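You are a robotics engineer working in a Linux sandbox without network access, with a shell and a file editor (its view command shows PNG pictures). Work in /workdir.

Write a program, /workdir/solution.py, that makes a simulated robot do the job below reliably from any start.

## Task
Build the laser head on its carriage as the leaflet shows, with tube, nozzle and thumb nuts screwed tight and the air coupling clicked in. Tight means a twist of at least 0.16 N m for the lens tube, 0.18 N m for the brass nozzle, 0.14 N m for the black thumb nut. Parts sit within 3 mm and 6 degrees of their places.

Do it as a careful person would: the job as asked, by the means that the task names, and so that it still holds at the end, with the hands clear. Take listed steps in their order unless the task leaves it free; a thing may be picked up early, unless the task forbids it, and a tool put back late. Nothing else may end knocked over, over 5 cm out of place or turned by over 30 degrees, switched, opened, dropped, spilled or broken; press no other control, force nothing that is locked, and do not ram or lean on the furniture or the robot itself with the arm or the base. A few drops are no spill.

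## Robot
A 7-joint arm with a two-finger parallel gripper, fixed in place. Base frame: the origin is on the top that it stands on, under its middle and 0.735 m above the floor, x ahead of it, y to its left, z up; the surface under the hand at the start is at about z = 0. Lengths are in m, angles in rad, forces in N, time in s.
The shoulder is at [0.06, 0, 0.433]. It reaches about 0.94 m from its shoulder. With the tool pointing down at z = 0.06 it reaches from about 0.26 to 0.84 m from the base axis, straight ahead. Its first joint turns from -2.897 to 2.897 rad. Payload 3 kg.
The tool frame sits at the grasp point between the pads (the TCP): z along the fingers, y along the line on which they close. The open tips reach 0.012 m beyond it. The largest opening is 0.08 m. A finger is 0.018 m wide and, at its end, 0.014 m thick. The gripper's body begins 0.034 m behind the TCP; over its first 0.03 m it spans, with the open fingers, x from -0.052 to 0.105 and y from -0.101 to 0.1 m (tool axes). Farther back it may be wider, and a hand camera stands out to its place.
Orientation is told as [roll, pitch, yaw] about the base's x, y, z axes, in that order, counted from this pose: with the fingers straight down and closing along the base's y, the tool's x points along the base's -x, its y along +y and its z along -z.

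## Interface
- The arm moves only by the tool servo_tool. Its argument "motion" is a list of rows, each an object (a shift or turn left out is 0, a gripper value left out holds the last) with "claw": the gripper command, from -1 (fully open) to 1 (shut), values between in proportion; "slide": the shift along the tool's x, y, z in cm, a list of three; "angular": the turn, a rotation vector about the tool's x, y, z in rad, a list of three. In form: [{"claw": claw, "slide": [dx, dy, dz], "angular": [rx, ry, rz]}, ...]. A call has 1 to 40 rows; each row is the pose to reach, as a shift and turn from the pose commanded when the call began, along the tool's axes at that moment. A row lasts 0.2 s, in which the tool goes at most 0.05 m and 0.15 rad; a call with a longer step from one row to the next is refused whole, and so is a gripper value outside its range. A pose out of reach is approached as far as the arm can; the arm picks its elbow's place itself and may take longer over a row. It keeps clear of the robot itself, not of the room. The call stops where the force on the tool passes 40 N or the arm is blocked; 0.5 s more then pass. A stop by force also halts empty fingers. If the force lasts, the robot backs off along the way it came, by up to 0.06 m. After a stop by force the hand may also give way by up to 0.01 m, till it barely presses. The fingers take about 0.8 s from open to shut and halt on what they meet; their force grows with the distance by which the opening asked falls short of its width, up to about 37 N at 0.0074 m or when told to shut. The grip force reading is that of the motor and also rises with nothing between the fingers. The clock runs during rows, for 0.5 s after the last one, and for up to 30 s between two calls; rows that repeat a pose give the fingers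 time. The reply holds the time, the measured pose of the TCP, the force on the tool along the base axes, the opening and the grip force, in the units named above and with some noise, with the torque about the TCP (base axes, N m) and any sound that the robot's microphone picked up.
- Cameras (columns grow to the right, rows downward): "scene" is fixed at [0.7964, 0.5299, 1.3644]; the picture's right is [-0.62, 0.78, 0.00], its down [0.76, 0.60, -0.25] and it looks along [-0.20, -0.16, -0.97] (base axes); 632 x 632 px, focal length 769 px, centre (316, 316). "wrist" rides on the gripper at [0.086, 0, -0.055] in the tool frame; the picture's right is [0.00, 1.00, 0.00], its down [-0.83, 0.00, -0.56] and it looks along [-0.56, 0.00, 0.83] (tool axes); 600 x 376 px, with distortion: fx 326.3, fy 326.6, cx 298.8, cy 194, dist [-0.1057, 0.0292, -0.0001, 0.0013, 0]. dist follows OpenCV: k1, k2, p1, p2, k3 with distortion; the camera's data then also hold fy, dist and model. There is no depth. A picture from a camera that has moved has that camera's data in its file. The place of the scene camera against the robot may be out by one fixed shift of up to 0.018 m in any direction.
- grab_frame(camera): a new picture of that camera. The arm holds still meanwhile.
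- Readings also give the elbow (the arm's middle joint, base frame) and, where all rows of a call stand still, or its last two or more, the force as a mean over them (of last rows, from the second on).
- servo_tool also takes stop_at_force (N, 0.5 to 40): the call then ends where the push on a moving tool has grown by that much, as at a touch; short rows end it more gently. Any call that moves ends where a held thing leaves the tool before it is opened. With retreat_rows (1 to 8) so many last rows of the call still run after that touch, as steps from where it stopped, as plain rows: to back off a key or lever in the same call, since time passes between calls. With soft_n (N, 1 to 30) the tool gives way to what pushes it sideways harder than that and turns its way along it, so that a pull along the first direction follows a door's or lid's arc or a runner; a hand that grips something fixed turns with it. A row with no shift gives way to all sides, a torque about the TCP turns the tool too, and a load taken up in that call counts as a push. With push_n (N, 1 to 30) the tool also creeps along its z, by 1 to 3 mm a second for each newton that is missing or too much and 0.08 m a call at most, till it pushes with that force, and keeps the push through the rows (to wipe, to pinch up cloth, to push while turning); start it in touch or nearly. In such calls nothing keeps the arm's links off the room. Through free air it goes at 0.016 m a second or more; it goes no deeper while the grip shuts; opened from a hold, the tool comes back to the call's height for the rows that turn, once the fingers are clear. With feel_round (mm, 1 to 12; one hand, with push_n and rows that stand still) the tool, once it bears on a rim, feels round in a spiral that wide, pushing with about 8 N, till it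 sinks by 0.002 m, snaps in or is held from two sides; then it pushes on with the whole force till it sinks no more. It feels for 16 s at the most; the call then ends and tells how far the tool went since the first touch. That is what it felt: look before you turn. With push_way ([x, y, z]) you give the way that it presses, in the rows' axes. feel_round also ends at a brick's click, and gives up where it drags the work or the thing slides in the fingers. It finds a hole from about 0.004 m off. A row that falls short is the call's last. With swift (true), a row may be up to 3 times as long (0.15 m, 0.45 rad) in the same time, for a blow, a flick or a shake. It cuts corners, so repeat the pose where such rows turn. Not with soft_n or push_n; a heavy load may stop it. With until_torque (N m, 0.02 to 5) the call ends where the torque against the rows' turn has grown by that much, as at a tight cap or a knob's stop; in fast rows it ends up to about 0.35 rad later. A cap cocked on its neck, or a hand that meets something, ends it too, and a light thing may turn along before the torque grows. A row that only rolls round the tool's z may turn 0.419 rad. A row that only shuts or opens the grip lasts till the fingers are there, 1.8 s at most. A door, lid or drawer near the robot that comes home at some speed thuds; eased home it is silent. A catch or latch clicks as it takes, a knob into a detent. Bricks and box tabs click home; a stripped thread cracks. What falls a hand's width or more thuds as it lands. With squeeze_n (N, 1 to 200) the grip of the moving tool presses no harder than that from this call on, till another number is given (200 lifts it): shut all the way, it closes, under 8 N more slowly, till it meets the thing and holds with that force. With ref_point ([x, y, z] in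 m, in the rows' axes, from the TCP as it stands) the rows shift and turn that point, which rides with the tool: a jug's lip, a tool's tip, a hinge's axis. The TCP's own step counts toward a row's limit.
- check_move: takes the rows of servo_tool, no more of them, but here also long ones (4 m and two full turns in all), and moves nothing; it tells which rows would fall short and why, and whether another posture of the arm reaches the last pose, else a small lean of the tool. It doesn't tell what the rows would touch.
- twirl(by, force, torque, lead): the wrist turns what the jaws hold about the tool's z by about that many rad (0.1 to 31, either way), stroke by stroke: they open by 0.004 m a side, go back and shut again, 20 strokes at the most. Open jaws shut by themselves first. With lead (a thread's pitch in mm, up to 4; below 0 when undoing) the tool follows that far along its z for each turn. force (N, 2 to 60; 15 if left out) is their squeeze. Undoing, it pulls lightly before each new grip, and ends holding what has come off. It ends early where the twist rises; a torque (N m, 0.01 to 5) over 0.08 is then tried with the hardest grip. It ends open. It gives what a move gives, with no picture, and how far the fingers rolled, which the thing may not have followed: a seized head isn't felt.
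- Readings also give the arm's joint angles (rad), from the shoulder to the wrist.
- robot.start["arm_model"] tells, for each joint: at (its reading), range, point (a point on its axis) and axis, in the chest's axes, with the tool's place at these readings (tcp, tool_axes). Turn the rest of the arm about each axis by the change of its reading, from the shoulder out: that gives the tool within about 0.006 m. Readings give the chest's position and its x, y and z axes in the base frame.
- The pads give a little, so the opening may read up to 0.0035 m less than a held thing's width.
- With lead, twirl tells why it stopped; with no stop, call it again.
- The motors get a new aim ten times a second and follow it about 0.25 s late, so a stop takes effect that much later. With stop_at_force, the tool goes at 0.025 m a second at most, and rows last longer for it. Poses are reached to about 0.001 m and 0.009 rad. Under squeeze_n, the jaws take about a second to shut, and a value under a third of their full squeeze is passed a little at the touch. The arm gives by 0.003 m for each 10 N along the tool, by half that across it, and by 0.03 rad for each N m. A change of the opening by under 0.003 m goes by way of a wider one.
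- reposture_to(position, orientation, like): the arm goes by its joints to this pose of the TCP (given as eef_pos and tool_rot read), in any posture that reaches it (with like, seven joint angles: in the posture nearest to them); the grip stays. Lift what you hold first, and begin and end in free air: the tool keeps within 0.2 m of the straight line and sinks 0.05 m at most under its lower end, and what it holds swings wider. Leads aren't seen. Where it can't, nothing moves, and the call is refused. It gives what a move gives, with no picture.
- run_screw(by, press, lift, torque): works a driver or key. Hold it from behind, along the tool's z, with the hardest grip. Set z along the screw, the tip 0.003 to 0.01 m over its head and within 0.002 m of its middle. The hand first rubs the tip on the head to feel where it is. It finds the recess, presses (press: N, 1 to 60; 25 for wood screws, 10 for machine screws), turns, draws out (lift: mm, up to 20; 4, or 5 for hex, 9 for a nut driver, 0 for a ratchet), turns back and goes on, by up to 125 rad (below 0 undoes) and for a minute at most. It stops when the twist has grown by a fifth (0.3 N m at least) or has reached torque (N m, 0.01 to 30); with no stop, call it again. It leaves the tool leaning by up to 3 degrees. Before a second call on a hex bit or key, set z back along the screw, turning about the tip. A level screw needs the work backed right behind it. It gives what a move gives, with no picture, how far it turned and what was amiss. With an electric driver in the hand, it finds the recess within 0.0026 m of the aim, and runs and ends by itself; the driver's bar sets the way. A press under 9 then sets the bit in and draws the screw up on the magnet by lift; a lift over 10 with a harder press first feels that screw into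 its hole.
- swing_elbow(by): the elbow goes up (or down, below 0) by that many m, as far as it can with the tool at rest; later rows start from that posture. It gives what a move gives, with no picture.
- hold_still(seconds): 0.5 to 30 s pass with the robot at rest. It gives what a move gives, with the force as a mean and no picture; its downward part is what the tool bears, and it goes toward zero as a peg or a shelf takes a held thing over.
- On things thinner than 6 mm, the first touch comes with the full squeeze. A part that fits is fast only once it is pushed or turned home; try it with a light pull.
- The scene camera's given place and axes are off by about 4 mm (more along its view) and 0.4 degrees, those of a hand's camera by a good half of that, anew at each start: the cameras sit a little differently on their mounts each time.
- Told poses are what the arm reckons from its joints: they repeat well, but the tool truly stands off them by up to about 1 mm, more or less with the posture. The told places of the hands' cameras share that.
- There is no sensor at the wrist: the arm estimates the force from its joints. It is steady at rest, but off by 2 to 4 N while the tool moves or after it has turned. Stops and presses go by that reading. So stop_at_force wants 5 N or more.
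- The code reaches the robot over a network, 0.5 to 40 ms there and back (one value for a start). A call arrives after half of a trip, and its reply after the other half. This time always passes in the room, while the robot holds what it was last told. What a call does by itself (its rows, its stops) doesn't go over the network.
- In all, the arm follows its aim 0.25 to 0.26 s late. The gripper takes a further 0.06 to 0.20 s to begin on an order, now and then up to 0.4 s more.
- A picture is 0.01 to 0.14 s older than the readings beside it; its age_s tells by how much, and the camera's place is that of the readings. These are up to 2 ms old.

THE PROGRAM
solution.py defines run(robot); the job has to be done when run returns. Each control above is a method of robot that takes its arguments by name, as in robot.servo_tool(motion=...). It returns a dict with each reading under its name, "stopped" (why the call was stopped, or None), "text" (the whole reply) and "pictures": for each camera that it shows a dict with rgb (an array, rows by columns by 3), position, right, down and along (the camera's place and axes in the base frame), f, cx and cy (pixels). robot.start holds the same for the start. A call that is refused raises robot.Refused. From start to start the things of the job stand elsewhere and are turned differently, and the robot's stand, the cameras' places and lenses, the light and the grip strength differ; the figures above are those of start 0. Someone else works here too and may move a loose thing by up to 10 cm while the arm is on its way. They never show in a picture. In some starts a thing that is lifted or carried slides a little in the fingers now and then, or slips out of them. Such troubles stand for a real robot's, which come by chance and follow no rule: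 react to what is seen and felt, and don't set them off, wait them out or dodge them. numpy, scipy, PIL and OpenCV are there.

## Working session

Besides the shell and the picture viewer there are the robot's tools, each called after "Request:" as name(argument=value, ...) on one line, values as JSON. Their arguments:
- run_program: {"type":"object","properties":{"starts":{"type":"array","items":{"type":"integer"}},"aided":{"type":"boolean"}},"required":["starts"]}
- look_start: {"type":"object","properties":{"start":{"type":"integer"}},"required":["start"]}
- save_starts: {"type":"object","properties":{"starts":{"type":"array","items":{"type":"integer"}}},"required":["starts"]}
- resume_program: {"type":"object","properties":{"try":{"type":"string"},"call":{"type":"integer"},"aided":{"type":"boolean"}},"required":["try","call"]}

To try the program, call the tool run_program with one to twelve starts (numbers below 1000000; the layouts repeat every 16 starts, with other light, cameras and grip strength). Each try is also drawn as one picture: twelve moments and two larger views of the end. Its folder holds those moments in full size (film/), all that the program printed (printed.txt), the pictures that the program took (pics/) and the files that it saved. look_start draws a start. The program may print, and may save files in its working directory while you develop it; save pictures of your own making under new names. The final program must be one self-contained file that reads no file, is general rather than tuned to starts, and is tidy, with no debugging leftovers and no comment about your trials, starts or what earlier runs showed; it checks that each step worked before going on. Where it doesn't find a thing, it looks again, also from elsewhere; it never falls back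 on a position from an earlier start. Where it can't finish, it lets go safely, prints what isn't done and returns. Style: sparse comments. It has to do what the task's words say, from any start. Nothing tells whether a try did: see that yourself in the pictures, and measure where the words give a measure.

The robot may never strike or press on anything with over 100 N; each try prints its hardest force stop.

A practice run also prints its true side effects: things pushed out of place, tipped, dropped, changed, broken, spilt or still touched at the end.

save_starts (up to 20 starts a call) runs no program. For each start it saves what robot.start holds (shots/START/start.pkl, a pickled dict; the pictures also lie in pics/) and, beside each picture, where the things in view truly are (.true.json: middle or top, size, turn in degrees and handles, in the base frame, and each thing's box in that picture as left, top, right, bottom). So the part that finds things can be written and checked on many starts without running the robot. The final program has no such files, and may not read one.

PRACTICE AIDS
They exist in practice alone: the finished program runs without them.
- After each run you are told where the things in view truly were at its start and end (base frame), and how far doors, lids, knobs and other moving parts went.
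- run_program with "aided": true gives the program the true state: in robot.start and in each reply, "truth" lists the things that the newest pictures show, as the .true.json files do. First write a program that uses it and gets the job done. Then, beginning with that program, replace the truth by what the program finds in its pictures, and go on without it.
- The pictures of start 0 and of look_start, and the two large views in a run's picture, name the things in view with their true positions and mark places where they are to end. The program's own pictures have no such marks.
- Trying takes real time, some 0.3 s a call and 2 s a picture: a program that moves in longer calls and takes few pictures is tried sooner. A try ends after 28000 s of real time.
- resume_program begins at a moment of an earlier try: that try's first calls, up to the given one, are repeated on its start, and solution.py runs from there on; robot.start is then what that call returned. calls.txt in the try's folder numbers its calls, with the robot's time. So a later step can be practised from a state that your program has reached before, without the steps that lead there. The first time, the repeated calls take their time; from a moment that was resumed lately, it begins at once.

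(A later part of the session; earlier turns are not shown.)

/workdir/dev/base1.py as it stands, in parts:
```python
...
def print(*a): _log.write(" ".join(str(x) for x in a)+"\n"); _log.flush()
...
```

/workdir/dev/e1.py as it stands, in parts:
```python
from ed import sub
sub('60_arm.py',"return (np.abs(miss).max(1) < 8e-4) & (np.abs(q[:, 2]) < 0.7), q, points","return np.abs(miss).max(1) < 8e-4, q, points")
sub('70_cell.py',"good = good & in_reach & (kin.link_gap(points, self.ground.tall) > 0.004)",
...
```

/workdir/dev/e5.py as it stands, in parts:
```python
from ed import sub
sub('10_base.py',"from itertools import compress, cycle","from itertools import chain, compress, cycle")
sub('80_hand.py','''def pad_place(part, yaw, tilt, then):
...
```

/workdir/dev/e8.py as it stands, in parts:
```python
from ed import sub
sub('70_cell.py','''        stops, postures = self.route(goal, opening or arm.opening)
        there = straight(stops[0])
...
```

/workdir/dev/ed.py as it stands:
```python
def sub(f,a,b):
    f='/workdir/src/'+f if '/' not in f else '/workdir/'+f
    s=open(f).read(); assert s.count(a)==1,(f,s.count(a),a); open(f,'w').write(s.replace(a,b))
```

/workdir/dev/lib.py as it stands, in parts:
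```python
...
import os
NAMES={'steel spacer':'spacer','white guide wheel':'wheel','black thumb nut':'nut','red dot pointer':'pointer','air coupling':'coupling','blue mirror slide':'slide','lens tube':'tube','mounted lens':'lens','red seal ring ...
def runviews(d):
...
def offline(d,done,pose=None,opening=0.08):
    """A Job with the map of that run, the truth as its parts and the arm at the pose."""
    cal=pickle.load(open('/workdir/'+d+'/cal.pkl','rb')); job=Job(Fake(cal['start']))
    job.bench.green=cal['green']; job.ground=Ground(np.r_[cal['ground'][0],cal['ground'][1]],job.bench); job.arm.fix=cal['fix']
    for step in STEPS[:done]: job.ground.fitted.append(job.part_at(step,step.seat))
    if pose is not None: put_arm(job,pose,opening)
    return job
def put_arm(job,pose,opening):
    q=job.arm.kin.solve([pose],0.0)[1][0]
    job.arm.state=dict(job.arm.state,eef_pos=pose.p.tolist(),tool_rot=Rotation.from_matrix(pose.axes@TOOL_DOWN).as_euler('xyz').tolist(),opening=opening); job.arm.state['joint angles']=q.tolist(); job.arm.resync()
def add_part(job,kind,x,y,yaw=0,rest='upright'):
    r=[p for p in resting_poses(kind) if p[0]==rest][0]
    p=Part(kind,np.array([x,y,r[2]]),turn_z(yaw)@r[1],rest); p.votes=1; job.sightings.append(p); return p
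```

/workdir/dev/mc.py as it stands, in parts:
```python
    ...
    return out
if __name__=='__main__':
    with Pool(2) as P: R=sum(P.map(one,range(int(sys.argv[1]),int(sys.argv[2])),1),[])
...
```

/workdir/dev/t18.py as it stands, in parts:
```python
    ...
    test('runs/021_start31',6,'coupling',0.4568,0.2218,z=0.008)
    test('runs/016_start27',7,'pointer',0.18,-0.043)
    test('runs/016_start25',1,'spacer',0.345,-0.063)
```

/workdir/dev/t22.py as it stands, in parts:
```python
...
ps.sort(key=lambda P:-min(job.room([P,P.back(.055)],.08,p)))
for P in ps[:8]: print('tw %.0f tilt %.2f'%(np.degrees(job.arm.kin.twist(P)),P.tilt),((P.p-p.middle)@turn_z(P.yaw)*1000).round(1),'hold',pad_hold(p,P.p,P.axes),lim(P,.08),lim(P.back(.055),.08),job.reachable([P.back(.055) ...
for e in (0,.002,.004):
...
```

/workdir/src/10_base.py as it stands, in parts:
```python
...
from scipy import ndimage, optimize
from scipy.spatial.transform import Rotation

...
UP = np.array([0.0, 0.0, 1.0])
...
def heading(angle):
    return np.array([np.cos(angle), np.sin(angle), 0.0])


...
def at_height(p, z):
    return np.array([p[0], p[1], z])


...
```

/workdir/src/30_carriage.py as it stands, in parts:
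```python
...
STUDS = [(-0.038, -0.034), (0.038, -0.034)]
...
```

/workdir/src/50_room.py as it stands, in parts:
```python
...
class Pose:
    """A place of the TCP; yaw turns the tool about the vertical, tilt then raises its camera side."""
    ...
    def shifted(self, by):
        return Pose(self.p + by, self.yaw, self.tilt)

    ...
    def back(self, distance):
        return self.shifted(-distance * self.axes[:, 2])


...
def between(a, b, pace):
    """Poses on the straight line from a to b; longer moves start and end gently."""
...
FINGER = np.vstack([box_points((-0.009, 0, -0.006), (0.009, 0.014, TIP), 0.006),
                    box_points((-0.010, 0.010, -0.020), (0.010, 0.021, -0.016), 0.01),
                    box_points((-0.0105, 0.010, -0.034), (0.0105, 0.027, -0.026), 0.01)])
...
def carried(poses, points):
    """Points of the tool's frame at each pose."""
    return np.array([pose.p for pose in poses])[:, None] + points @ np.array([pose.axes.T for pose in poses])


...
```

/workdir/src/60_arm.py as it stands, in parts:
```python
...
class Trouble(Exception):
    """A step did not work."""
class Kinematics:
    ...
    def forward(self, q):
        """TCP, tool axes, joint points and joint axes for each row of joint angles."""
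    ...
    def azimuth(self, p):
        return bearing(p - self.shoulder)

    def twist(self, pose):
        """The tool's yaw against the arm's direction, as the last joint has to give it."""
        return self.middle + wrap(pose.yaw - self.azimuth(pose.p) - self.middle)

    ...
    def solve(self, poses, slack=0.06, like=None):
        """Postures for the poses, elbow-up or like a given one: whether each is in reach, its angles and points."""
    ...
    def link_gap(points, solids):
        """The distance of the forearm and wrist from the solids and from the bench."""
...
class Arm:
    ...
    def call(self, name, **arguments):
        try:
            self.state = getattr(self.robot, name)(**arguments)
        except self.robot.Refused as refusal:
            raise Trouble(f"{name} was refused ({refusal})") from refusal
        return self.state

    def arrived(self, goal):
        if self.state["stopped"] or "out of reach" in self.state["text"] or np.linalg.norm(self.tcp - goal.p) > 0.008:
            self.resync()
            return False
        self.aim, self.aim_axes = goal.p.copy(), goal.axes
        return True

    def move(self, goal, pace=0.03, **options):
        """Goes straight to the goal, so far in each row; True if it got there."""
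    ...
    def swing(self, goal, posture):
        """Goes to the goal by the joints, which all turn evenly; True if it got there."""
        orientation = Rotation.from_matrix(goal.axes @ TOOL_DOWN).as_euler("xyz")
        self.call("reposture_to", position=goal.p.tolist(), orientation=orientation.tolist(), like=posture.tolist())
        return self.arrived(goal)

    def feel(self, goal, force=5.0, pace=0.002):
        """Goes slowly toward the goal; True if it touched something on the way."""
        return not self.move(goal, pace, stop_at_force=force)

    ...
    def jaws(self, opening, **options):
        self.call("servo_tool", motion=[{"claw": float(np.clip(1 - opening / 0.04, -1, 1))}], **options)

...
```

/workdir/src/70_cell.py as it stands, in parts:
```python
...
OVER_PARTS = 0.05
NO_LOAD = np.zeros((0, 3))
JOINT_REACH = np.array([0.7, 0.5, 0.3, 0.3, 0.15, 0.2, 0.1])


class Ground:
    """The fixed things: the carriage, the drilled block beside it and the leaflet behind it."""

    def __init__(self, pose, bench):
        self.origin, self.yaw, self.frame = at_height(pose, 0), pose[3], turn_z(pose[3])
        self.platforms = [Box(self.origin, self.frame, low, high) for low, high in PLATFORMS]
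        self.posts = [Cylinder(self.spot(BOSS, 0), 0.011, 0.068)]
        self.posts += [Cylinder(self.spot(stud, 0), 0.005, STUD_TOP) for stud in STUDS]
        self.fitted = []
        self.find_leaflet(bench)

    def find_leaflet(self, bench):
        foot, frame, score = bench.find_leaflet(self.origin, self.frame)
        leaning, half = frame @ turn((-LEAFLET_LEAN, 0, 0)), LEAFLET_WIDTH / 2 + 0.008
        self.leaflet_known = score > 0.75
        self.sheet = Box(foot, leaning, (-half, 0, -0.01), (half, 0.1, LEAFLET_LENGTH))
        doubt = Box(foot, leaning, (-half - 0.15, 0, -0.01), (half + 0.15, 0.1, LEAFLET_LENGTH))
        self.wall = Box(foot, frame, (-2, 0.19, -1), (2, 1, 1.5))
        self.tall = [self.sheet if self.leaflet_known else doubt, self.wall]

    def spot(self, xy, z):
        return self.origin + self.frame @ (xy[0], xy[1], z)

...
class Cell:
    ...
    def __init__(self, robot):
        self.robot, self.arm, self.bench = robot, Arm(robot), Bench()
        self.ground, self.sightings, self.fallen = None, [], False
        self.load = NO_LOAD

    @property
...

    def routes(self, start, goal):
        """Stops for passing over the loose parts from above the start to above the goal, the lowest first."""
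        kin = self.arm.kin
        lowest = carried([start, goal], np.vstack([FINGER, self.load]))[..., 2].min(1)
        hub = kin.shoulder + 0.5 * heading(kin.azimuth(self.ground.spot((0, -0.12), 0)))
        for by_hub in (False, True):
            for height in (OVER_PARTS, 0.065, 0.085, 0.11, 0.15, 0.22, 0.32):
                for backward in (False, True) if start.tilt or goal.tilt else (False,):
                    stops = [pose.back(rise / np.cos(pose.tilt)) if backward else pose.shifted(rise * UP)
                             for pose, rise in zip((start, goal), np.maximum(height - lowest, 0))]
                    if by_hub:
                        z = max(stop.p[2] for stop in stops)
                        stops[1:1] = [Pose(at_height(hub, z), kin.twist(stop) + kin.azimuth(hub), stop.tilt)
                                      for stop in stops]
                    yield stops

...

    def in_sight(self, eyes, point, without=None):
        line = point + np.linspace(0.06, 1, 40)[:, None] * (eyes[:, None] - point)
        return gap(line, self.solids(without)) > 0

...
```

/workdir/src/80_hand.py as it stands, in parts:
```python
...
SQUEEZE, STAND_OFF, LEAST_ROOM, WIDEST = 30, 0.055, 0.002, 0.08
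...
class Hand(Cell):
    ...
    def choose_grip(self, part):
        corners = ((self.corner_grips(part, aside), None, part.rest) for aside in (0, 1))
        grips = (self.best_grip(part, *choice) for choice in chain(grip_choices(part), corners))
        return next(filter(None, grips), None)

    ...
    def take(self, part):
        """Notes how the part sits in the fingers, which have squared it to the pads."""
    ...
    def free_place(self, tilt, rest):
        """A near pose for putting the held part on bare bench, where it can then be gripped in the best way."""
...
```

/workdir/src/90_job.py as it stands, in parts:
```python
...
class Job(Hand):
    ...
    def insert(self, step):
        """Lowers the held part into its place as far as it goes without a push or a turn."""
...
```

```bash
cd /workdir/dev && cp -r ../src ../bak/src_1630 && cat > e9.py <<'E'
from ed import sub
s=open('/workdir/src/70_cell.py').read()
a=s.index('    def routes(self, start, goal):'); b=s.index('    def in_sight(')
new='''    def stops(self, poses, like=None):
        """Those of the poses that the arm can take with its elbow up, each with its posture."""
        in_reach, postures, _ = self.arm.kin.solve(poses, 0.01, None if like is None else [like] * len(poses))
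        good = in_reach & (np.abs(postures[:, 2]) < max(0.7, 0 if like is None else abs(like[2]) + 0.1))
        good &= [not any(np.allclose(pose.p, other.p, atol=0.004) and np.allclose(pose.axes, other.axes, atol=0.03)
                         for other in self.barred) for pose in poses]
        return list(compress(map(Stop, poses, postures), good))

    def lifts(self, stop):
        """Stops over the loose parts that lie straight above this one, or straight behind its leaning tool."""
        pose = stop.pose
        lowest = carried([pose], np.vstack([FINGER, self.load]))[..., 2].min()
        rises = np.unique(np.maximum(np.array([OVER_PARTS, 0.065, 0.085, 0.11, 0.15, 0.22, 0.32]) - lowest, 0))
        ways = [UP, pose.axes[:, 2] / pose.axes[2, 2]][:2 if pose.tilt else 1]
        lifts = self.stops([pose.shifted(rise * way) for rise in rises if rise for way in ways], stop.posture)
        return lifts if rises[0] else [stop] + lifts

    def detours(self, start, goal, count):
        """Random stops round the start, the goal and the open bench before the carriage."""
        kin, random, poses = self.arm.kin, np.random.default_rng(0), []
        hub = kin.shoulder + 0.5 * heading(kin.azimuth(self.ground.spot((0, -0.12), 0)))
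        for near in cycle((start, goal)):
            p = near.p + random.random() ** 2 * (hub - near.p) + random.normal(0, 0.05, 3)
            yaw = kin.azimuth(p) + kin.twist(near) + random.normal(0, 0.6)
            tilt = near.tilt * random.uniform(0.3, 1.1) + random.normal(0, 0.1)
            poses.append(Pose(at_height(p, random.uniform(0.08, 0.3)), yaw, tilt))
            if len(poses) == count:
                return self.stops(list(compress(poses, self.room(poses, 0.08) > 0.008)))

    def swing_room(self, a, b, opening):
        """The least room on the way from one posture to another, all joints turning evenly."""
        kin = self.arm.kin
        tcp, axes, points, _ = kin.forward(np.linspace(a, b, 2 + int(np.abs(b - a) @ JOINT_REACH / 0.02)))
        frames = list(map(Frame, tcp, axes))
        low = carried(frames, np.vstack([FINGER, self.load]))[..., 2].min() < OVER_PARTS - 0.005
        sinks = tcp[:, 2].min() < tcp[[0, -1], 2].min() - 0.04
        if low or sinks or kin.link_gap(points, self.ground.tall).min() < 0 or self.room(frames[::6], opening).min() < 0:
            return -1.0
        return self.room(frames, opening).min()

    def route(self, goal, opening):
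        """The stops of a short and roomy way: straight to the first, by the joints to the last, straight to the goal."""
        arm = self.arm
        first = Stop(arm.pose, np.array(arm.state["joint angles"]))
        last = Stop(goal, arm.kin.solve([goal], 0.02)[1][0])
        outs, ins = self.lifts(first), self.lifts(last)

        def crowding(room):
            return 20 * np.maximum(0.014 - room, 0)

        def true_cost(i, j):
            if i == 0 or j == len(stops) - 1:
                end, other, width = (first, stops[j], arm.opening) if i == 0 else (last, stops[i], opening)
                rooms = self.room([end.pose] + between(end.pose, other.pose, 0.015), width)
                room, least = rooms.min(), min(rooms[0], 0.002) - 0.001
                return lengths[i, j] + crowding(room) - crowding(rooms[0]) if room > least else np.inf
            room = self.swing_room(stops[i].posture, stops[j].posture, opening)
            return lengths[i, j] + crowding(room) if room > min(0.005, *free[[i, j]]) - 0.001 else np.inf

        for count, patience in ((0, 40), (200, 500)) if outs and ins else ():
            stops = [first] + outs + (self.detours(first.pose, goal, count) if count else []) + ins + [last]
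            postures, free = np.array([s.posture for s in stops]), self.room([s.pose for s in stops], opening)
            lengths = np.abs(postures[:, None] - postures) @ JOINT_REACH + 0.05
            guess = np.full(lengths.shape, np.inf)
            guess[1:-1, 1:-1] = (1.3 * lengths + crowding(np.minimum(free[:, None], free)))[1:-1, 1:-1]
            guess[0, 1:1 + len(outs)] = lengths[0, 1:1 + len(outs)]
            guess[-1 - len(ins):-1, -1] = lengths[-1 - len(ins):-1, -1]
            if path := cheapest_path(guess, true_cost, patience):
                return [stops[k] for k in path[1:-1]]
        raise Trouble("there is no clear way")

    def travel(self, goal, opening=None):
        """Goes to the goal through free air and sets the fingers on the way; a stop that fails is not used again."""
        arm = self.arm

        def straight(pose):
            return np.linalg.norm(pose.p - arm.aim) < 0.0005 or arm.move(pose)

        for _ in range(4):
            stops = self.route(goal, opening or arm.opening)
            missed = None if straight(stops[0].pose) else stops[0]
            if not missed and opening and abs(opening - arm.opening) > 0.002:
                arm.jaws(opening)
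            missed = missed or next((stop for stop in stops[1:] if not arm.swing(*stop)), None)
            if not missed and straight(goal):
                return
            if not missed or arm.state["stopped"]:
                break
            self.barred.append(missed.pose)
        raise Trouble(f"a move ended early ({arm.state['stopped'] or 'out of reach'})")

'''
s=s[:a]+new+s[b:]
open('/workdir/src/70_cell.py','w').write(s)
sub('70_cell.py','''JOINT_REACH = np.array([0.7, 0.5, 0.3, 0.3, 0.15, 0.2, 0.1])
''','''JOINT_REACH = np.array([0.7, 0.5, 0.3, 0.3, 0.15, 0.2, 0.1])
Stop = namedtuple("Stop", "pose posture")


def cheapest_path(cost, true_cost, patience):
    """The nodes from the first to the last, or None; an edge's cost is a guess until a path has needed it."""
    tried = np.zeros(cost.shape, bool)
    while True:
        if tried.sum() >= patience:
            cost[~tried] = np.inf
        totals, before = csgraph.dijkstra(cost, indices=0, return_predecessors=True)
        if np.isinf(totals[-1]):
            return None
        path = [len(cost) - 1]
        while path[0]:
            path.insert(0, before[path[0]])
        untried = [edge for edge in zip(path, path[1:]) if not tried[edge]]
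        if not untried:
            return path
        for edge in untried:
            cost[edge], tried[edge] = true_cost(*edge), True
''')
sub('70_cell.py',"        self.load = NO_LOAD\n","        self.load, self.barred = NO_LOAD, []\n")
sub('10_base.py',"from scipy.spatial","from scipy.sparse import csgraph\nfrom scipy.spatial")
sub('60_arm.py','''        self.call("reposture_to", position=goal.p.tolist(), orientation=orientation.tolist(), like=posture.tolist())
        return self.arrived(goal)
''','''        try:
            self.call("reposture_to", position=goal.p.tolist(), orientation=orientation.tolist(), like=posture.tolist())
        except Trouble:
            return False
        return self.arrived(goal)
''')
E
python e9.py; cat > t24.py <<'E'
from lib import *
def show(job,goal,op):
    t=time.time()
    try: r=job.route(goal,op)
    except Trouble: print('   no way %.1fs'%(time.time()-t)); return False
    print('   way %.1fs'%(time.time()-t),' | '.join('%s tw %.0f tilt %.2f q3 %.1f q4 %.2f'%(s.pose.p.round(3),np.degrees(job.arm.kin.twist(s.pose)),s.pose.tilt,s.posture[2],s.posture[3]) for s in r),'room',[round(job.swing_room(a.posture,b.posture,op)*1000) for a,b in zip(r,r[1:])]); return True
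def test(d,done,kind,x,y,others=(),z=0,rest='upright',yaw=0,tw=0):
    job=offline(d,done); put_arm(job,Pose(job.ground.spot(STUDS[0],0.1),tw+job.arm.kin.azimuth(job.ground.origin)),0.02); p=add_part(job,kind,x,y,yaw,rest); p.middle[2]+=z
    for o in others: add_part(job,*o)
    for k in range(15):
        g=job.choose_grip(p)
        if not g: print(kind,'none'); return
        print(kind,'tw %.0f tilt %.2f'%(np.degrees(job.arm.kin.twist(g.pose)),g.pose.tilt))
        if show(job,g.pose.back(STAND_OFF),g.opening): break
        job.failed+=2*[g.pose]
    put_arm(job,g.pose,g.width); job.take(p)
    show(job,job.free_place(g.then,g.rest).shifted(0.015*UP),g.width)
if __name__=='__main__':
    test('runs/022_start12',2,'wheel',0.1632,0.0533,[('nut',0.201,0.253),('coupling',.248,.195)])
    test('runs/022_start41',1,'spacer',0.344,-0.0613,tw=2.5)
    test('runs/022_start41',1,'spacer',0.344,-0.0613,tw=0)
    test('runs/016_start27',7,'pointer',0.18,-0.043)
    test('runs/022_start31',1,'spacer',0.2414,0.0942)
    test('runs/022_start31',1,'spacer',0.4,0.4)
E
python t24.py
```

```text
wheel tw 129 tilt -0.62
   way 0.1s [0.517 0.22  0.162] tw -2 tilt 0.00 q3 0.0 q4 2.36 | [0.203 0.064 0.08 ] tw 138 tilt -0.62 q3 0.0 q4 2.93 room [6]
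   way 1.9s [0.206 0.062 0.067] tw 139 tilt -0.62 q3 0.2 q4 2.92 | [0.232 0.142 0.092] tw 108 tilt -0.64 q3 0.0 q4 2.84 | [0.276 0.248 0.108] tw 136 tilt -0.51 q3 0.0 q4 2.60 | [0.299 0.275 0.067] tw 153 tilt -0.62 q3 0.0 q4 2.34 room [10, 32, 54]
spacer tw 60 tilt -0.62
   no way 1.4s
spacer tw 36 tilt -0.62
   no way 1.8s
spacer tw 216 tilt 0.82
   no way 1.3s
spacer tw -120 tilt 0.82
   no way 1.4s
spacer none
spacer tw 36 tilt -0.62
   way 1.4s [0.387 0.343 0.1  ] tw -4 tilt 0.00 q3 0.0 q4 2.42 | [0.381 0.167 0.164] tw 63 tilt -0.24 q3 0.0 q4 2.77 | [0.299 0.027 0.147] tw 33 tilt -0.37 q3 0.1 q4 2.94 | [ 0.315 -0.074  0.125] tw 40 tilt -0.62 q3 0.1 q4 2.93 room [24, 23, 25]
   no way 2.3s
pointer tw 188 tilt -0.62
   way 0.1s [0.46  0.275 0.122] tw -5 tilt 0.00 q3 0.0 q4 2.40 | [ 0.211 -0.05   0.077] tw 186 tilt -0.62 q3 -0.0 q4 2.93 room [7]
   way 0.1s [ 0.215 -0.05   0.082] tw 186 tilt -0.62 q3 0.0 q4 2.92 | [0.267 0.288 0.117] tw 174 tilt -0.62 q3 0.0 q4 2.40 room [10]
spacer tw 21 tilt 0.20
   way 0.1s [0.567 0.271 0.162] tw -1 tilt 0.00 q3 0.0 q4 2.11 | [0.249 0.102 0.069] tw 20 tilt 0.20 q3 -0.4 q4 2.97 room [20]
   way 0.0s [0.248 0.102 0.065] tw 20 tilt 0.20 q3 -0.1 q4 3.00 | [0.289 0.267 0.08 ] tw 19 tilt 0.20 q3 -0.0 q4 2.66 room [18]
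spacer tw -2 tilt 0.00
   way 0.0s [0.567 0.271 0.1  ] tw -1 tilt 0.00 q3 0.0 q4 2.07 | [0.4   0.4   0.069] tw -2 tilt 0.00 q3 0.0 q4 2.21 room [17]
   way 0.0s [0.4   0.4   0.064] tw -2 tilt 0.00 q3 0.0 q4 2.21 | [0.409 0.387 0.064] tw 0 tilt 0.00 q3 0.0 q4 2.22 room [48]
```

```bash
cd /workdir; wc -l src/*.py; cat src/70_cell.py
```

```text
   82 src/10_base.py
  150 src/20_view.py
  133 src/30_carriage.py
   96 src/40_parts.py
  246 src/45_find.py
  148 src/50_room.py
  162 src/60_arm.py
  362 src/70_cell.py
  366 src/80_hand.py
  198 src/90_job.py
 1943 total

# ---------------------------------------------------------------- what stands where, and the ways between

CAMERA_AT, CAMERA_WAY = np.array([0.086, 0, -0.055]), np.array([-0.56, 0, 0.83])
ROBOT_STAND = Box(np.zeros(3), np.eye(3), (-0.25, -0.129, 0.071), (0.148, 0.21, 0.099))
ROBOT_TRUNK = [Cylinder(np.array([0.06, 0, 0.1]), 0.094, 0.045), Cylinder(np.array([0.06, 0, 0.145]), 0.104, 0.36),
               Cylinder(np.array([0.02, 0.04, 0]), 0.116, 0.07)]
ROBOT_CORE = Box(np.zeros(3), np.eye(3), (-0.12, -0.08, 0.1), (0.13, 0.08, 0.5))
PLATFORMS = [((-0.058, 0, 0), (0.058, 0.052, 0.06)), ((-0.064, -0.056, 0), (0.064, 0.058, 0.034)),
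             ((0.173, 0.074, 0), (0.269, 0.118, 0.016)), ((-0.085, -0.0795, 0), (0.085, 0.0795, 0.008))]
OVER_PARTS = 0.05
NO_LOAD = np.zeros((0, 3))
JOINT_REACH = np.array([0.7, 0.5, 0.3, 0.3, 0.15, 0.2, 0.1])
Stop = namedtuple("Stop", "pose posture")


def cheapest_path(cost, true_cost, patience):
    """The nodes from the first to the last, or None; an edge's cost is a guess until a path has needed it."""
    tried = np.zeros(cost.shape, bool)
    while True:
        if tried.sum() >= patience:
            cost[~tried] = np.inf
        totals, before = csgraph.dijkstra(cost, indices=0, return_predecessors=True)
        if np.isinf(totals[-1]):
            return None
        path = [len(cost) - 1]
        while path[0]:
            path.insert(0, before[path[0]])
        untried = [edge for edge in zip(path, path[1:]) if not tried[edge]]
        if not untried:
            return path
        for edge in untried:
            cost[edge], tried[edge] = true_cost(*edge), True


class Ground:
    """The fixed things: the carriage, the drilled block beside it and the leaflet behind it."""

    def __init__(self, pose, bench):
        self.origin, self.yaw, self.frame = at_height(pose, 0), pose[3], turn_z(pose[3])
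        self.platforms = [Box(self.origin, self.frame, low, high) for low, high in PLATFORMS]
        self.posts = [Cylinder(self.spot(BOSS, 0), 0.011, 0.068)]
        self.posts += [Cylinder(self.spot(stud, 0), 0.005, STUD_TOP) for stud in STUDS]
        self.fitted = []
        self.find_leaflet(bench)

    def find_leaflet(self, bench):
        foot, frame, score = bench.find_leaflet(self.origin, self.frame)
        leaning, half = frame @ turn((-LEAFLET_LEAN, 0, 0)), LEAFLET_WIDTH / 2 + 0.008
        self.leaflet_known = score > 0.75
        self.sheet = Box(foot, leaning, (-half, 0, -0.01), (half, 0.1, LEAFLET_LENGTH))
        doubt = Box(foot, leaning, (-half - 0.15, 0, -0.01), (half + 0.15, 0.1, LEAFLET_LENGTH))
        self.wall = Box(foot, frame, (-2, 0.19, -1), (2, 1, 1.5))
        self.tall = [self.sheet if self.leaflet_known else doubt, self.wall]

    def spot(self, xy, z):
        return self.origin + self.frame @ (xy[0], xy[1], z)

    def solids(self):
        fitted = [part.solid() for part in self.fitted]
        return [ROBOT_STAND] + ROBOT_TRUNK + self.tall + self.platforms + self.posts + fitted

    def hidden(self, points, eye):
        return np.any([box.hides(points, eye) for box in self.platforms + [ROBOT_STAND, ROBOT_CORE, self.sheet]], 0)

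    def level(self, point):
        """The height of the surface under the point."""
        tops = [2 * box.half[2] for box in self.platforms if box.distance(at_height(point, 0.004)) < 0]
        return max(tops, default=0.0)

    def land(self, eye, way, height):
        """Where a line of sight first comes to that height over a surface."""
        for top in [2 * box.half[2] for box in self.platforms] + [0.0]:
            point = eye + way * (top + height - eye[2]) / min(way[2], -1e-6)
            if self.level(point) >= top:
                break
        return point

    def may_hold(self, point, fallen):
        """Whether a loose part can be there."""
        x, y, _ = (point - self.origin) @ self.frame
        if abs(x) > 0.7 or y < -0.6 or np.hypot(*point[:2]) > 0.98:
            return False
        if min(self.sheet.distance(point), self.wall.distance(point)) < 0:
            return False
        if not fallen:
            return self.level(point) < 0.01
        return all(solid.distance(point) > 0.003 for solid in self.posts + [part.solid() for part in self.fitted])


class Cell:
    """The robot at its bench: it finds things and gets about."""

    def __init__(self, robot):
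        self.robot, self.arm, self.bench = robot, Arm(robot), Bench()
        self.ground, self.sightings, self.fallen = None, [], False
        self.load, self.barred = NO_LOAD, []

    @property
    def parts(self):
        """The loose parts, the surest first; of two readings of one thing, the better backed."""
        parts = []
        for part in sorted(self.sightings, key=lambda part: -part.votes):
            if part.votes > 0.12 and not any(collide(part, other) or collide(other, part) for other in parts):
                parts.append(part)
        return parts

    def forget(self, part):
        self.sightings = [other for other in self.sightings if not (collide(part, other) or collide(other, part))]

    def note(self, view):
        """Brings the map up to date with the view; returns the parts that it shows."""
        found = find_parts(view, self.ground, self.fallen, self.parts)
        green, fresh, kept = greenness(view), list(found), []
        for part in found:
            part.votes = part.trust - 0.55
        for old in self.sightings:
            same = [part for part in fresh if (part.kind, part.rest) == (old.kind, old.rest)
                    and np.linalg.norm(part.middle - old.middle) < 0.004 + 3 * max(part.grain, old.grain)]
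            if same:
                same[0].follow(old)
                if same[0].trust > old.trust - 0.2:
                    continue
                fresh.remove(same[0])
            elif view.pixel_size(old.middle) < 1.3 * MM and old.shown(view, self.ground.hidden) > 0.9:
                bare = sample(green, view.project(old.outline(view.eye, 0.85))[None]).mean() > 0.9
                old.votes -= 2.0 if bare else 0.3
            kept.append(old)
        self.sightings = [part for part in kept + fresh if part.votes > 0]
        return found

    def solids(self, without=None):
        return self.ground.solids() + [part.solid() for part in self.parts if not (without and collide(part, without))]

    def room(self, poses, opening, without=None, load=None):
        """For each pose the least distance of the hand and its load from the things around."""
        solids = self.solids(without)
        low = np.vstack([finger_points(opening), self.load if load is None else load])
        body = carried(poses, HAND_BODY)
        return np.minimum(np.minimum(gap(body, solids), body[..., 2].min(1)), gap(carried(poses, low), solids))

    def reachable(self, *stages, slack=0.06):
        """For each pose of the first stage whether the arm can take it and go on to those of the others."""
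        kin, good, postures = self.arm.kin, True, None
        for poses in stages:
            in_reach, postures, points = kin.solve(poses, slack, postures)
            good = good & in_reach & (np.abs(postures[:, 2]) < 0.7) & (kin.link_gap(points, self.ground.tall) > 0.004)
        return good

    def stops(self, poses, like=None):
        """Those of the poses that the arm can take with its elbow up, each with its posture."""
        in_reach, postures, _ = self.arm.kin.solve(poses, 0.01, None if like is None else [like] * len(poses))
        good = in_reach & (np.abs(postures[:, 2]) < max(0.7, 0 if like is None else abs(like[2]) + 0.1))
        good &= [not any(np.allclose(pose.p, other.p, atol=0.004) and np.allclose(pose.axes, other.axes, atol=0.03)
                         for other in self.barred) for pose in poses]
        return list(compress(map(Stop, poses, postures), good))

    def lifts(self, stop):
        """Stops over the loose parts that lie straight above this one, or straight behind its leaning tool."""
        pose = stop.pose
        lowest = carried([pose], np.vstack([FINGER, self.load]))[..., 2].min()
        rises = np.unique(np.maximum(np.array([OVER_PARTS, 0.065, 0.085, 0.11, 0.15, 0.22, 0.32]) - lowest, 0))
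        ways = [UP, pose.axes[:, 2] / pose.axes[2, 2]][:2 if pose.tilt else 1]
        lifts = self.stops([pose.shifted(rise * way) for rise in rises if rise for way in ways], stop.posture)
        return lifts if rises[0] else [stop] + lifts

    def detours(self, start, goal, count):
        """Random stops round the start, the goal and the open bench before the carriage."""
        kin, random, poses = self.arm.kin, np.random.default_rng(0), []
        hub = kin.shoulder + 0.5 * heading(kin.azimuth(self.ground.spot((0, -0.12), 0)))
        for near in cycle((start, goal)):
            p = near.p + random.random() ** 2 * (hub - near.p) + random.normal(0, 0.05, 3)
            yaw = kin.azimuth(p) + kin.twist(near) + random.normal(0, 0.6)
            tilt = near.tilt * random.uniform(0.3, 1.1) + random.normal(0, 0.1)
            poses.append(Pose(at_height(p, random.uniform(0.08, 0.3)), yaw, tilt))
            if len(poses) == count:
                return self.stops(list(compress(poses, self.room(poses, 0.08) > 0.008)))

    def swing_room(self, a, b, opening):
        """The least room on the way from one posture to another, all joints turning evenly."""
        kin = self.arm.kin
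        tcp, axes, points, _ = kin.forward(np.linspace(a, b, 2 + int(np.abs(b - a) @ JOINT_REACH / 0.02)))
        frames = list(map(Frame, tcp, axes))
        low = carried(frames, np.vstack([FINGER, self.load]))[..., 2].min() < OVER_PARTS - 0.005
        sinks = tcp[:, 2].min() < tcp[[0, -1], 2].min() - 0.04
        if low or sinks or kin.link_gap(points, self.ground.tall).min() < 0 or self.room(frames[::6], opening).min() < 0:
            return -1.0
        return self.room(frames, opening).min()

    def route(self, goal, opening):
        """The stops of a short and roomy way: straight to the first, by the joints to the last, straight to the goal."""
        arm = self.arm
        first = Stop(arm.pose, np.array(arm.state["joint angles"]))
        last = Stop(goal, arm.kin.solve([goal], 0.02)[1][0])
        outs, ins = self.lifts(first), self.lifts(last)

        def crowding(room):
            return 20 * np.maximum(0.014 - room, 0)

        def true_cost(i, j):
            if i == 0 or j == len(stops) - 1:
                end, other, width = (first, stops[j], arm.opening) if i == 0 else (last, stops[i], opening)
                rooms = self.room([end.pose] + between(end.pose, other.pose, 0.015), width)
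                room, least = rooms.min(), min(rooms[0], 0.002) - 0.001
                return lengths[i, j] + crowding(room) - crowding(rooms[0]) if room > least else np.inf
            room = self.swing_room(stops[i].posture, stops[j].posture, opening)
            return lengths[i, j] + crowding(room) if room > min(0.005, *free[[i, j]]) - 0.001 else np.inf

        for count, patience in ((0, 40), (200, 500)) if outs and ins else ():
            stops = [first] + outs + (self.detours(first.pose, goal, count) if count else []) + ins + [last]
            postures, free = np.array([s.posture for s in stops]), self.room([s.pose for s in stops], opening)
            lengths = np.abs(postures[:, None] - postures) @ JOINT_REACH + 0.05
            guess = np.full(lengths.shape, np.inf)
            guess[1:-1, 1:-1] = (1.3 * lengths + crowding(np.minimum(free[:, None], free)))[1:-1, 1:-1]
            guess[0, 1:1 + len(outs)] = lengths[0, 1:1 + len(outs)]
            guess[-1 - len(ins):-1, -1] = lengths[-1 - len(ins):-1, -1]
            if path := cheapest_path(guess, true_cost, patience):
                return [stops[k] for k in path[1:-1]]
        raise Trouble("there is no clear way")

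    def travel(self, goal, opening=None):
        """Goes to the goal through free air and sets the fingers on the way; a stop that fails is not used again."""
        arm = self.arm

        def straight(pose):
            return np.linalg.norm(pose.p - arm.aim) < 0.0005 or arm.move(pose)

        for _ in range(4):
            stops = self.route(goal, opening or arm.opening)
            missed = None if straight(stops[0].pose) else stops[0]
            if not missed and opening and abs(opening - arm.opening) > 0.002:
                arm.jaws(opening)
            missed = missed or next((stop for stop in stops[1:] if not arm.swing(*stop)), None)
            if not missed and straight(goal):
                return
            if not missed or arm.state["stopped"]:
                break
            self.barred.append(missed.pose)
        raise Trouble(f"a move ended early ({arm.state['stopped'] or 'out of reach'})")

    def in_sight(self, eyes, point, without=None):
        line = point + np.linspace(0.06, 1, 40)[:, None] * (eyes[:, None] - point)
        return gap(line, self.solids(without)) > 0

    def outlook(self, point, distance, without=None, avoid=()):
        """A near pose from which the hand's camera sees the point, from another side than the avoided eyes."""
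        arm, options = self.arm, []
        for tilt in (0.3, 0.0, -0.3, 0.55, -0.6):
            for yaw in arm.kin.azimuth(point) + np.radians(np.arange(-105, 200, 15)):
                axes = Pose(point, yaw, tilt).axes
                for far, aside in ((1.0, 0.0), (1.3, 0.0), (1.3, 0.3), (1.3, -0.3)):
                    eye = point - far * distance * axes @ turn((0, -aside, 0)) @ CAMERA_WAY
                    pose = Pose(eye - axes @ CAMERA_AT, yaw, tilt)
                    cost = arm.effort(pose) + 2 * abs(tilt - 0.2) + 3 * (far - 1) + 2 * abs(aside)
                    cost += sum(20 * max(0, unit(eye - point) @ unit(other - point) - 0.8) for other in avoid)
                    if pose.p[2] > OVER_PARTS + 0.015:
                        options.append((cost, pose, eye))
        options.sort(key=lambda option: option[0])
        for first in range(0, len(options), 50):
            _, poses, eyes = zip(*options[first:first + 50])
            good = self.reachable(poses, slack=0.12) & (self.room(poses, 0.08) > 0.015)
            good &= self.in_sight(np.array(eyes), point + 0.004 * UP, without)
            if good.any():
                return poses[good.argmax()]
        return None

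    def look_at(self, point, distance, without=None, avoid=()):
        """A view of the point, or None if the camera cannot be brought to it."""
        pose = self.outlook(point, distance, without, avoid)
        if pose is None:
            return None
        try:
            self.travel(pose, 0.08)
        except Trouble:
            return None
        return self.arm.look()

    def sweep(self, near, distance, views):
        """Views of the bench that the given ones do not show well, the nearest places first."""
        ground, views = self.ground, list(views)
        x, y = np.meshgrid(np.arange(-0.51, 0.52, 0.03), np.arange(-0.42, 0.31, 0.03))
        cells = ground.origin + np.stack([x, y, 0 * x + 0.01], -1) @ ground.frame.T
        reach = np.linalg.norm((cells - self.arm.kin.shoulder)[..., :2], axis=-1)
        unseen = (reach < 0.88) & (gap(cells[..., None, :], ground.tall + ground.platforms[:3]) > 0.008)
        unseen &= ROBOT_STAND.distance(cells + 0.075 * UP) > 0
        weight = np.exp(-np.linalg.norm(cells - near, axis=-1) / 0.15)
        while True:
            for view in views:
                sharp = view.pixel_size(cells) < distance / 230
                unseen &= ~(sharp & view.shows(view.project(cells), 25) & ~ground.hidden(cells, view.eye))
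            if not unseen.any():
                return
            worth = ndimage.gaussian_filter(unseen * weight, 8 * distance) * unseen
            target = np.unravel_index(worth.argmax(), worth.shape)
            unseen &= np.linalg.norm(cells - cells[target], axis=-1) > 0.045
            view = self.look_at(cells[target], distance)
            views = [view] if view else []
            yield from views

    def find_carriage(self):
        """Finds the carriage roughly; the arm gives way and looks itself if the fixed camera does not show it."""
        arm, scene = self.arm, View(self.robot.start["pictures"]["scene"])
        pose, share = guess_carriage(scene)
        self.bench.add(scene)
        for azimuth in (0.0, 0.8, -0.8, 1.4, -1.4):
            if share > 0.6:
                break
            goal = Pose(at_height(arm.kin.shoulder + 0.33 * heading(azimuth), 0.42), azimuth, 0.1)
            arm.move(arm.pose.at(at_height(arm.tcp, goal.p[2])))
            arm.swing(goal, arm.kin.solve([goal])[1][0])
            scene = View(self.robot.grab_frame(camera="scene")["pictures"]["scene"])
            self.bench.add(scene)
            pose, share = max((guess_carriage(scene), guess_carriage(arm.look()), (pose, share)), key=lambda g: g[1])
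        if share < 0.5:
            raise Trouble("the carriage was not found")
        self.ground = Ground(pose, self.bench)
        return scene

    def calibrate(self, scene):
        """Measures the carriage from all round, and with it the error of the hand's camera."""
        arm, views, corners = self.arm, [], []
        pose = rough = np.r_[self.ground.origin, self.ground.yaw]
        twists = [-90, 0, 90, 180][::1 if arm.kin.twist(arm.pose) < np.pi / 4 else -1]
        for count, twist in enumerate(twists + [135, 45, -45]):
            if len(views) == 4:
                break
            yaw = arm.kin.azimuth(pose[:3]) + np.radians(twist)
            eye = (0.21 if count else 0.25) * CAMERA_WAY + (0, 0.055 * (-1) ** count, 0)
            goal = Pose(at_height(pose, 0.035) - Pose(pose[:3], yaw).axes @ (eye + CAMERA_AT), yaw)
            if self.room([goal], 0.08)[0] < 0.02:
                continue
            self.travel(goal, 0.08)
            view = arm.look()
            seen, share = lock_on_carriage(view, pose, 2 if views else 3)
            if share > 0.55:
                views.append(view)
                corners.append(view.project(carriage_corners(seen)))
                pose, arm.fix = reconcile(views, corners, pose, arm.fix)
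        x, shares = fit_carriage(views, pose, (0.01, 0.01, 0.0001, 0.03), (3, 2, 2, 2), arm.fix, CAMERA_SPREAD)
        if len(views) < 3 or min(shares) < 0.5:
            raise Trouble("the carriage was not seen clearly")
        pose, arm.fix = x[:4], x[4:]
        seen, _ = fit_carriage([scene], rough, (0.01, 0.01, 0.008, 0.02), (4, 3, 2, 2))
        scene.correct(np.r_[scene.told_axes @ (pose[:3] - seen[:3]), 0, 0, 0])
        self.bench = Bench()
        for view in views + [scene]:
            self.bench.add(view)
        self.ground = Ground(pose, self.bench)
        return views

    def survey(self, kinds):
        """Measures the fixed things and maps the parts."""
        views = self.calibrate(self.find_carriage())
        for view in views:
            self.note(view)
        for view in self.sweep(self.ground.origin, 0.3, views):
            self.bench.add(view)
            self.ground.find_leaflet(self.bench)
            self.note(view)
            sure = [part.kind for part in self.parts if part.votes > 0.3]
            if self.ground.leaflet_known and all(sure.count(kind) >= kinds.count(kind) for kind in kinds):
                break
```

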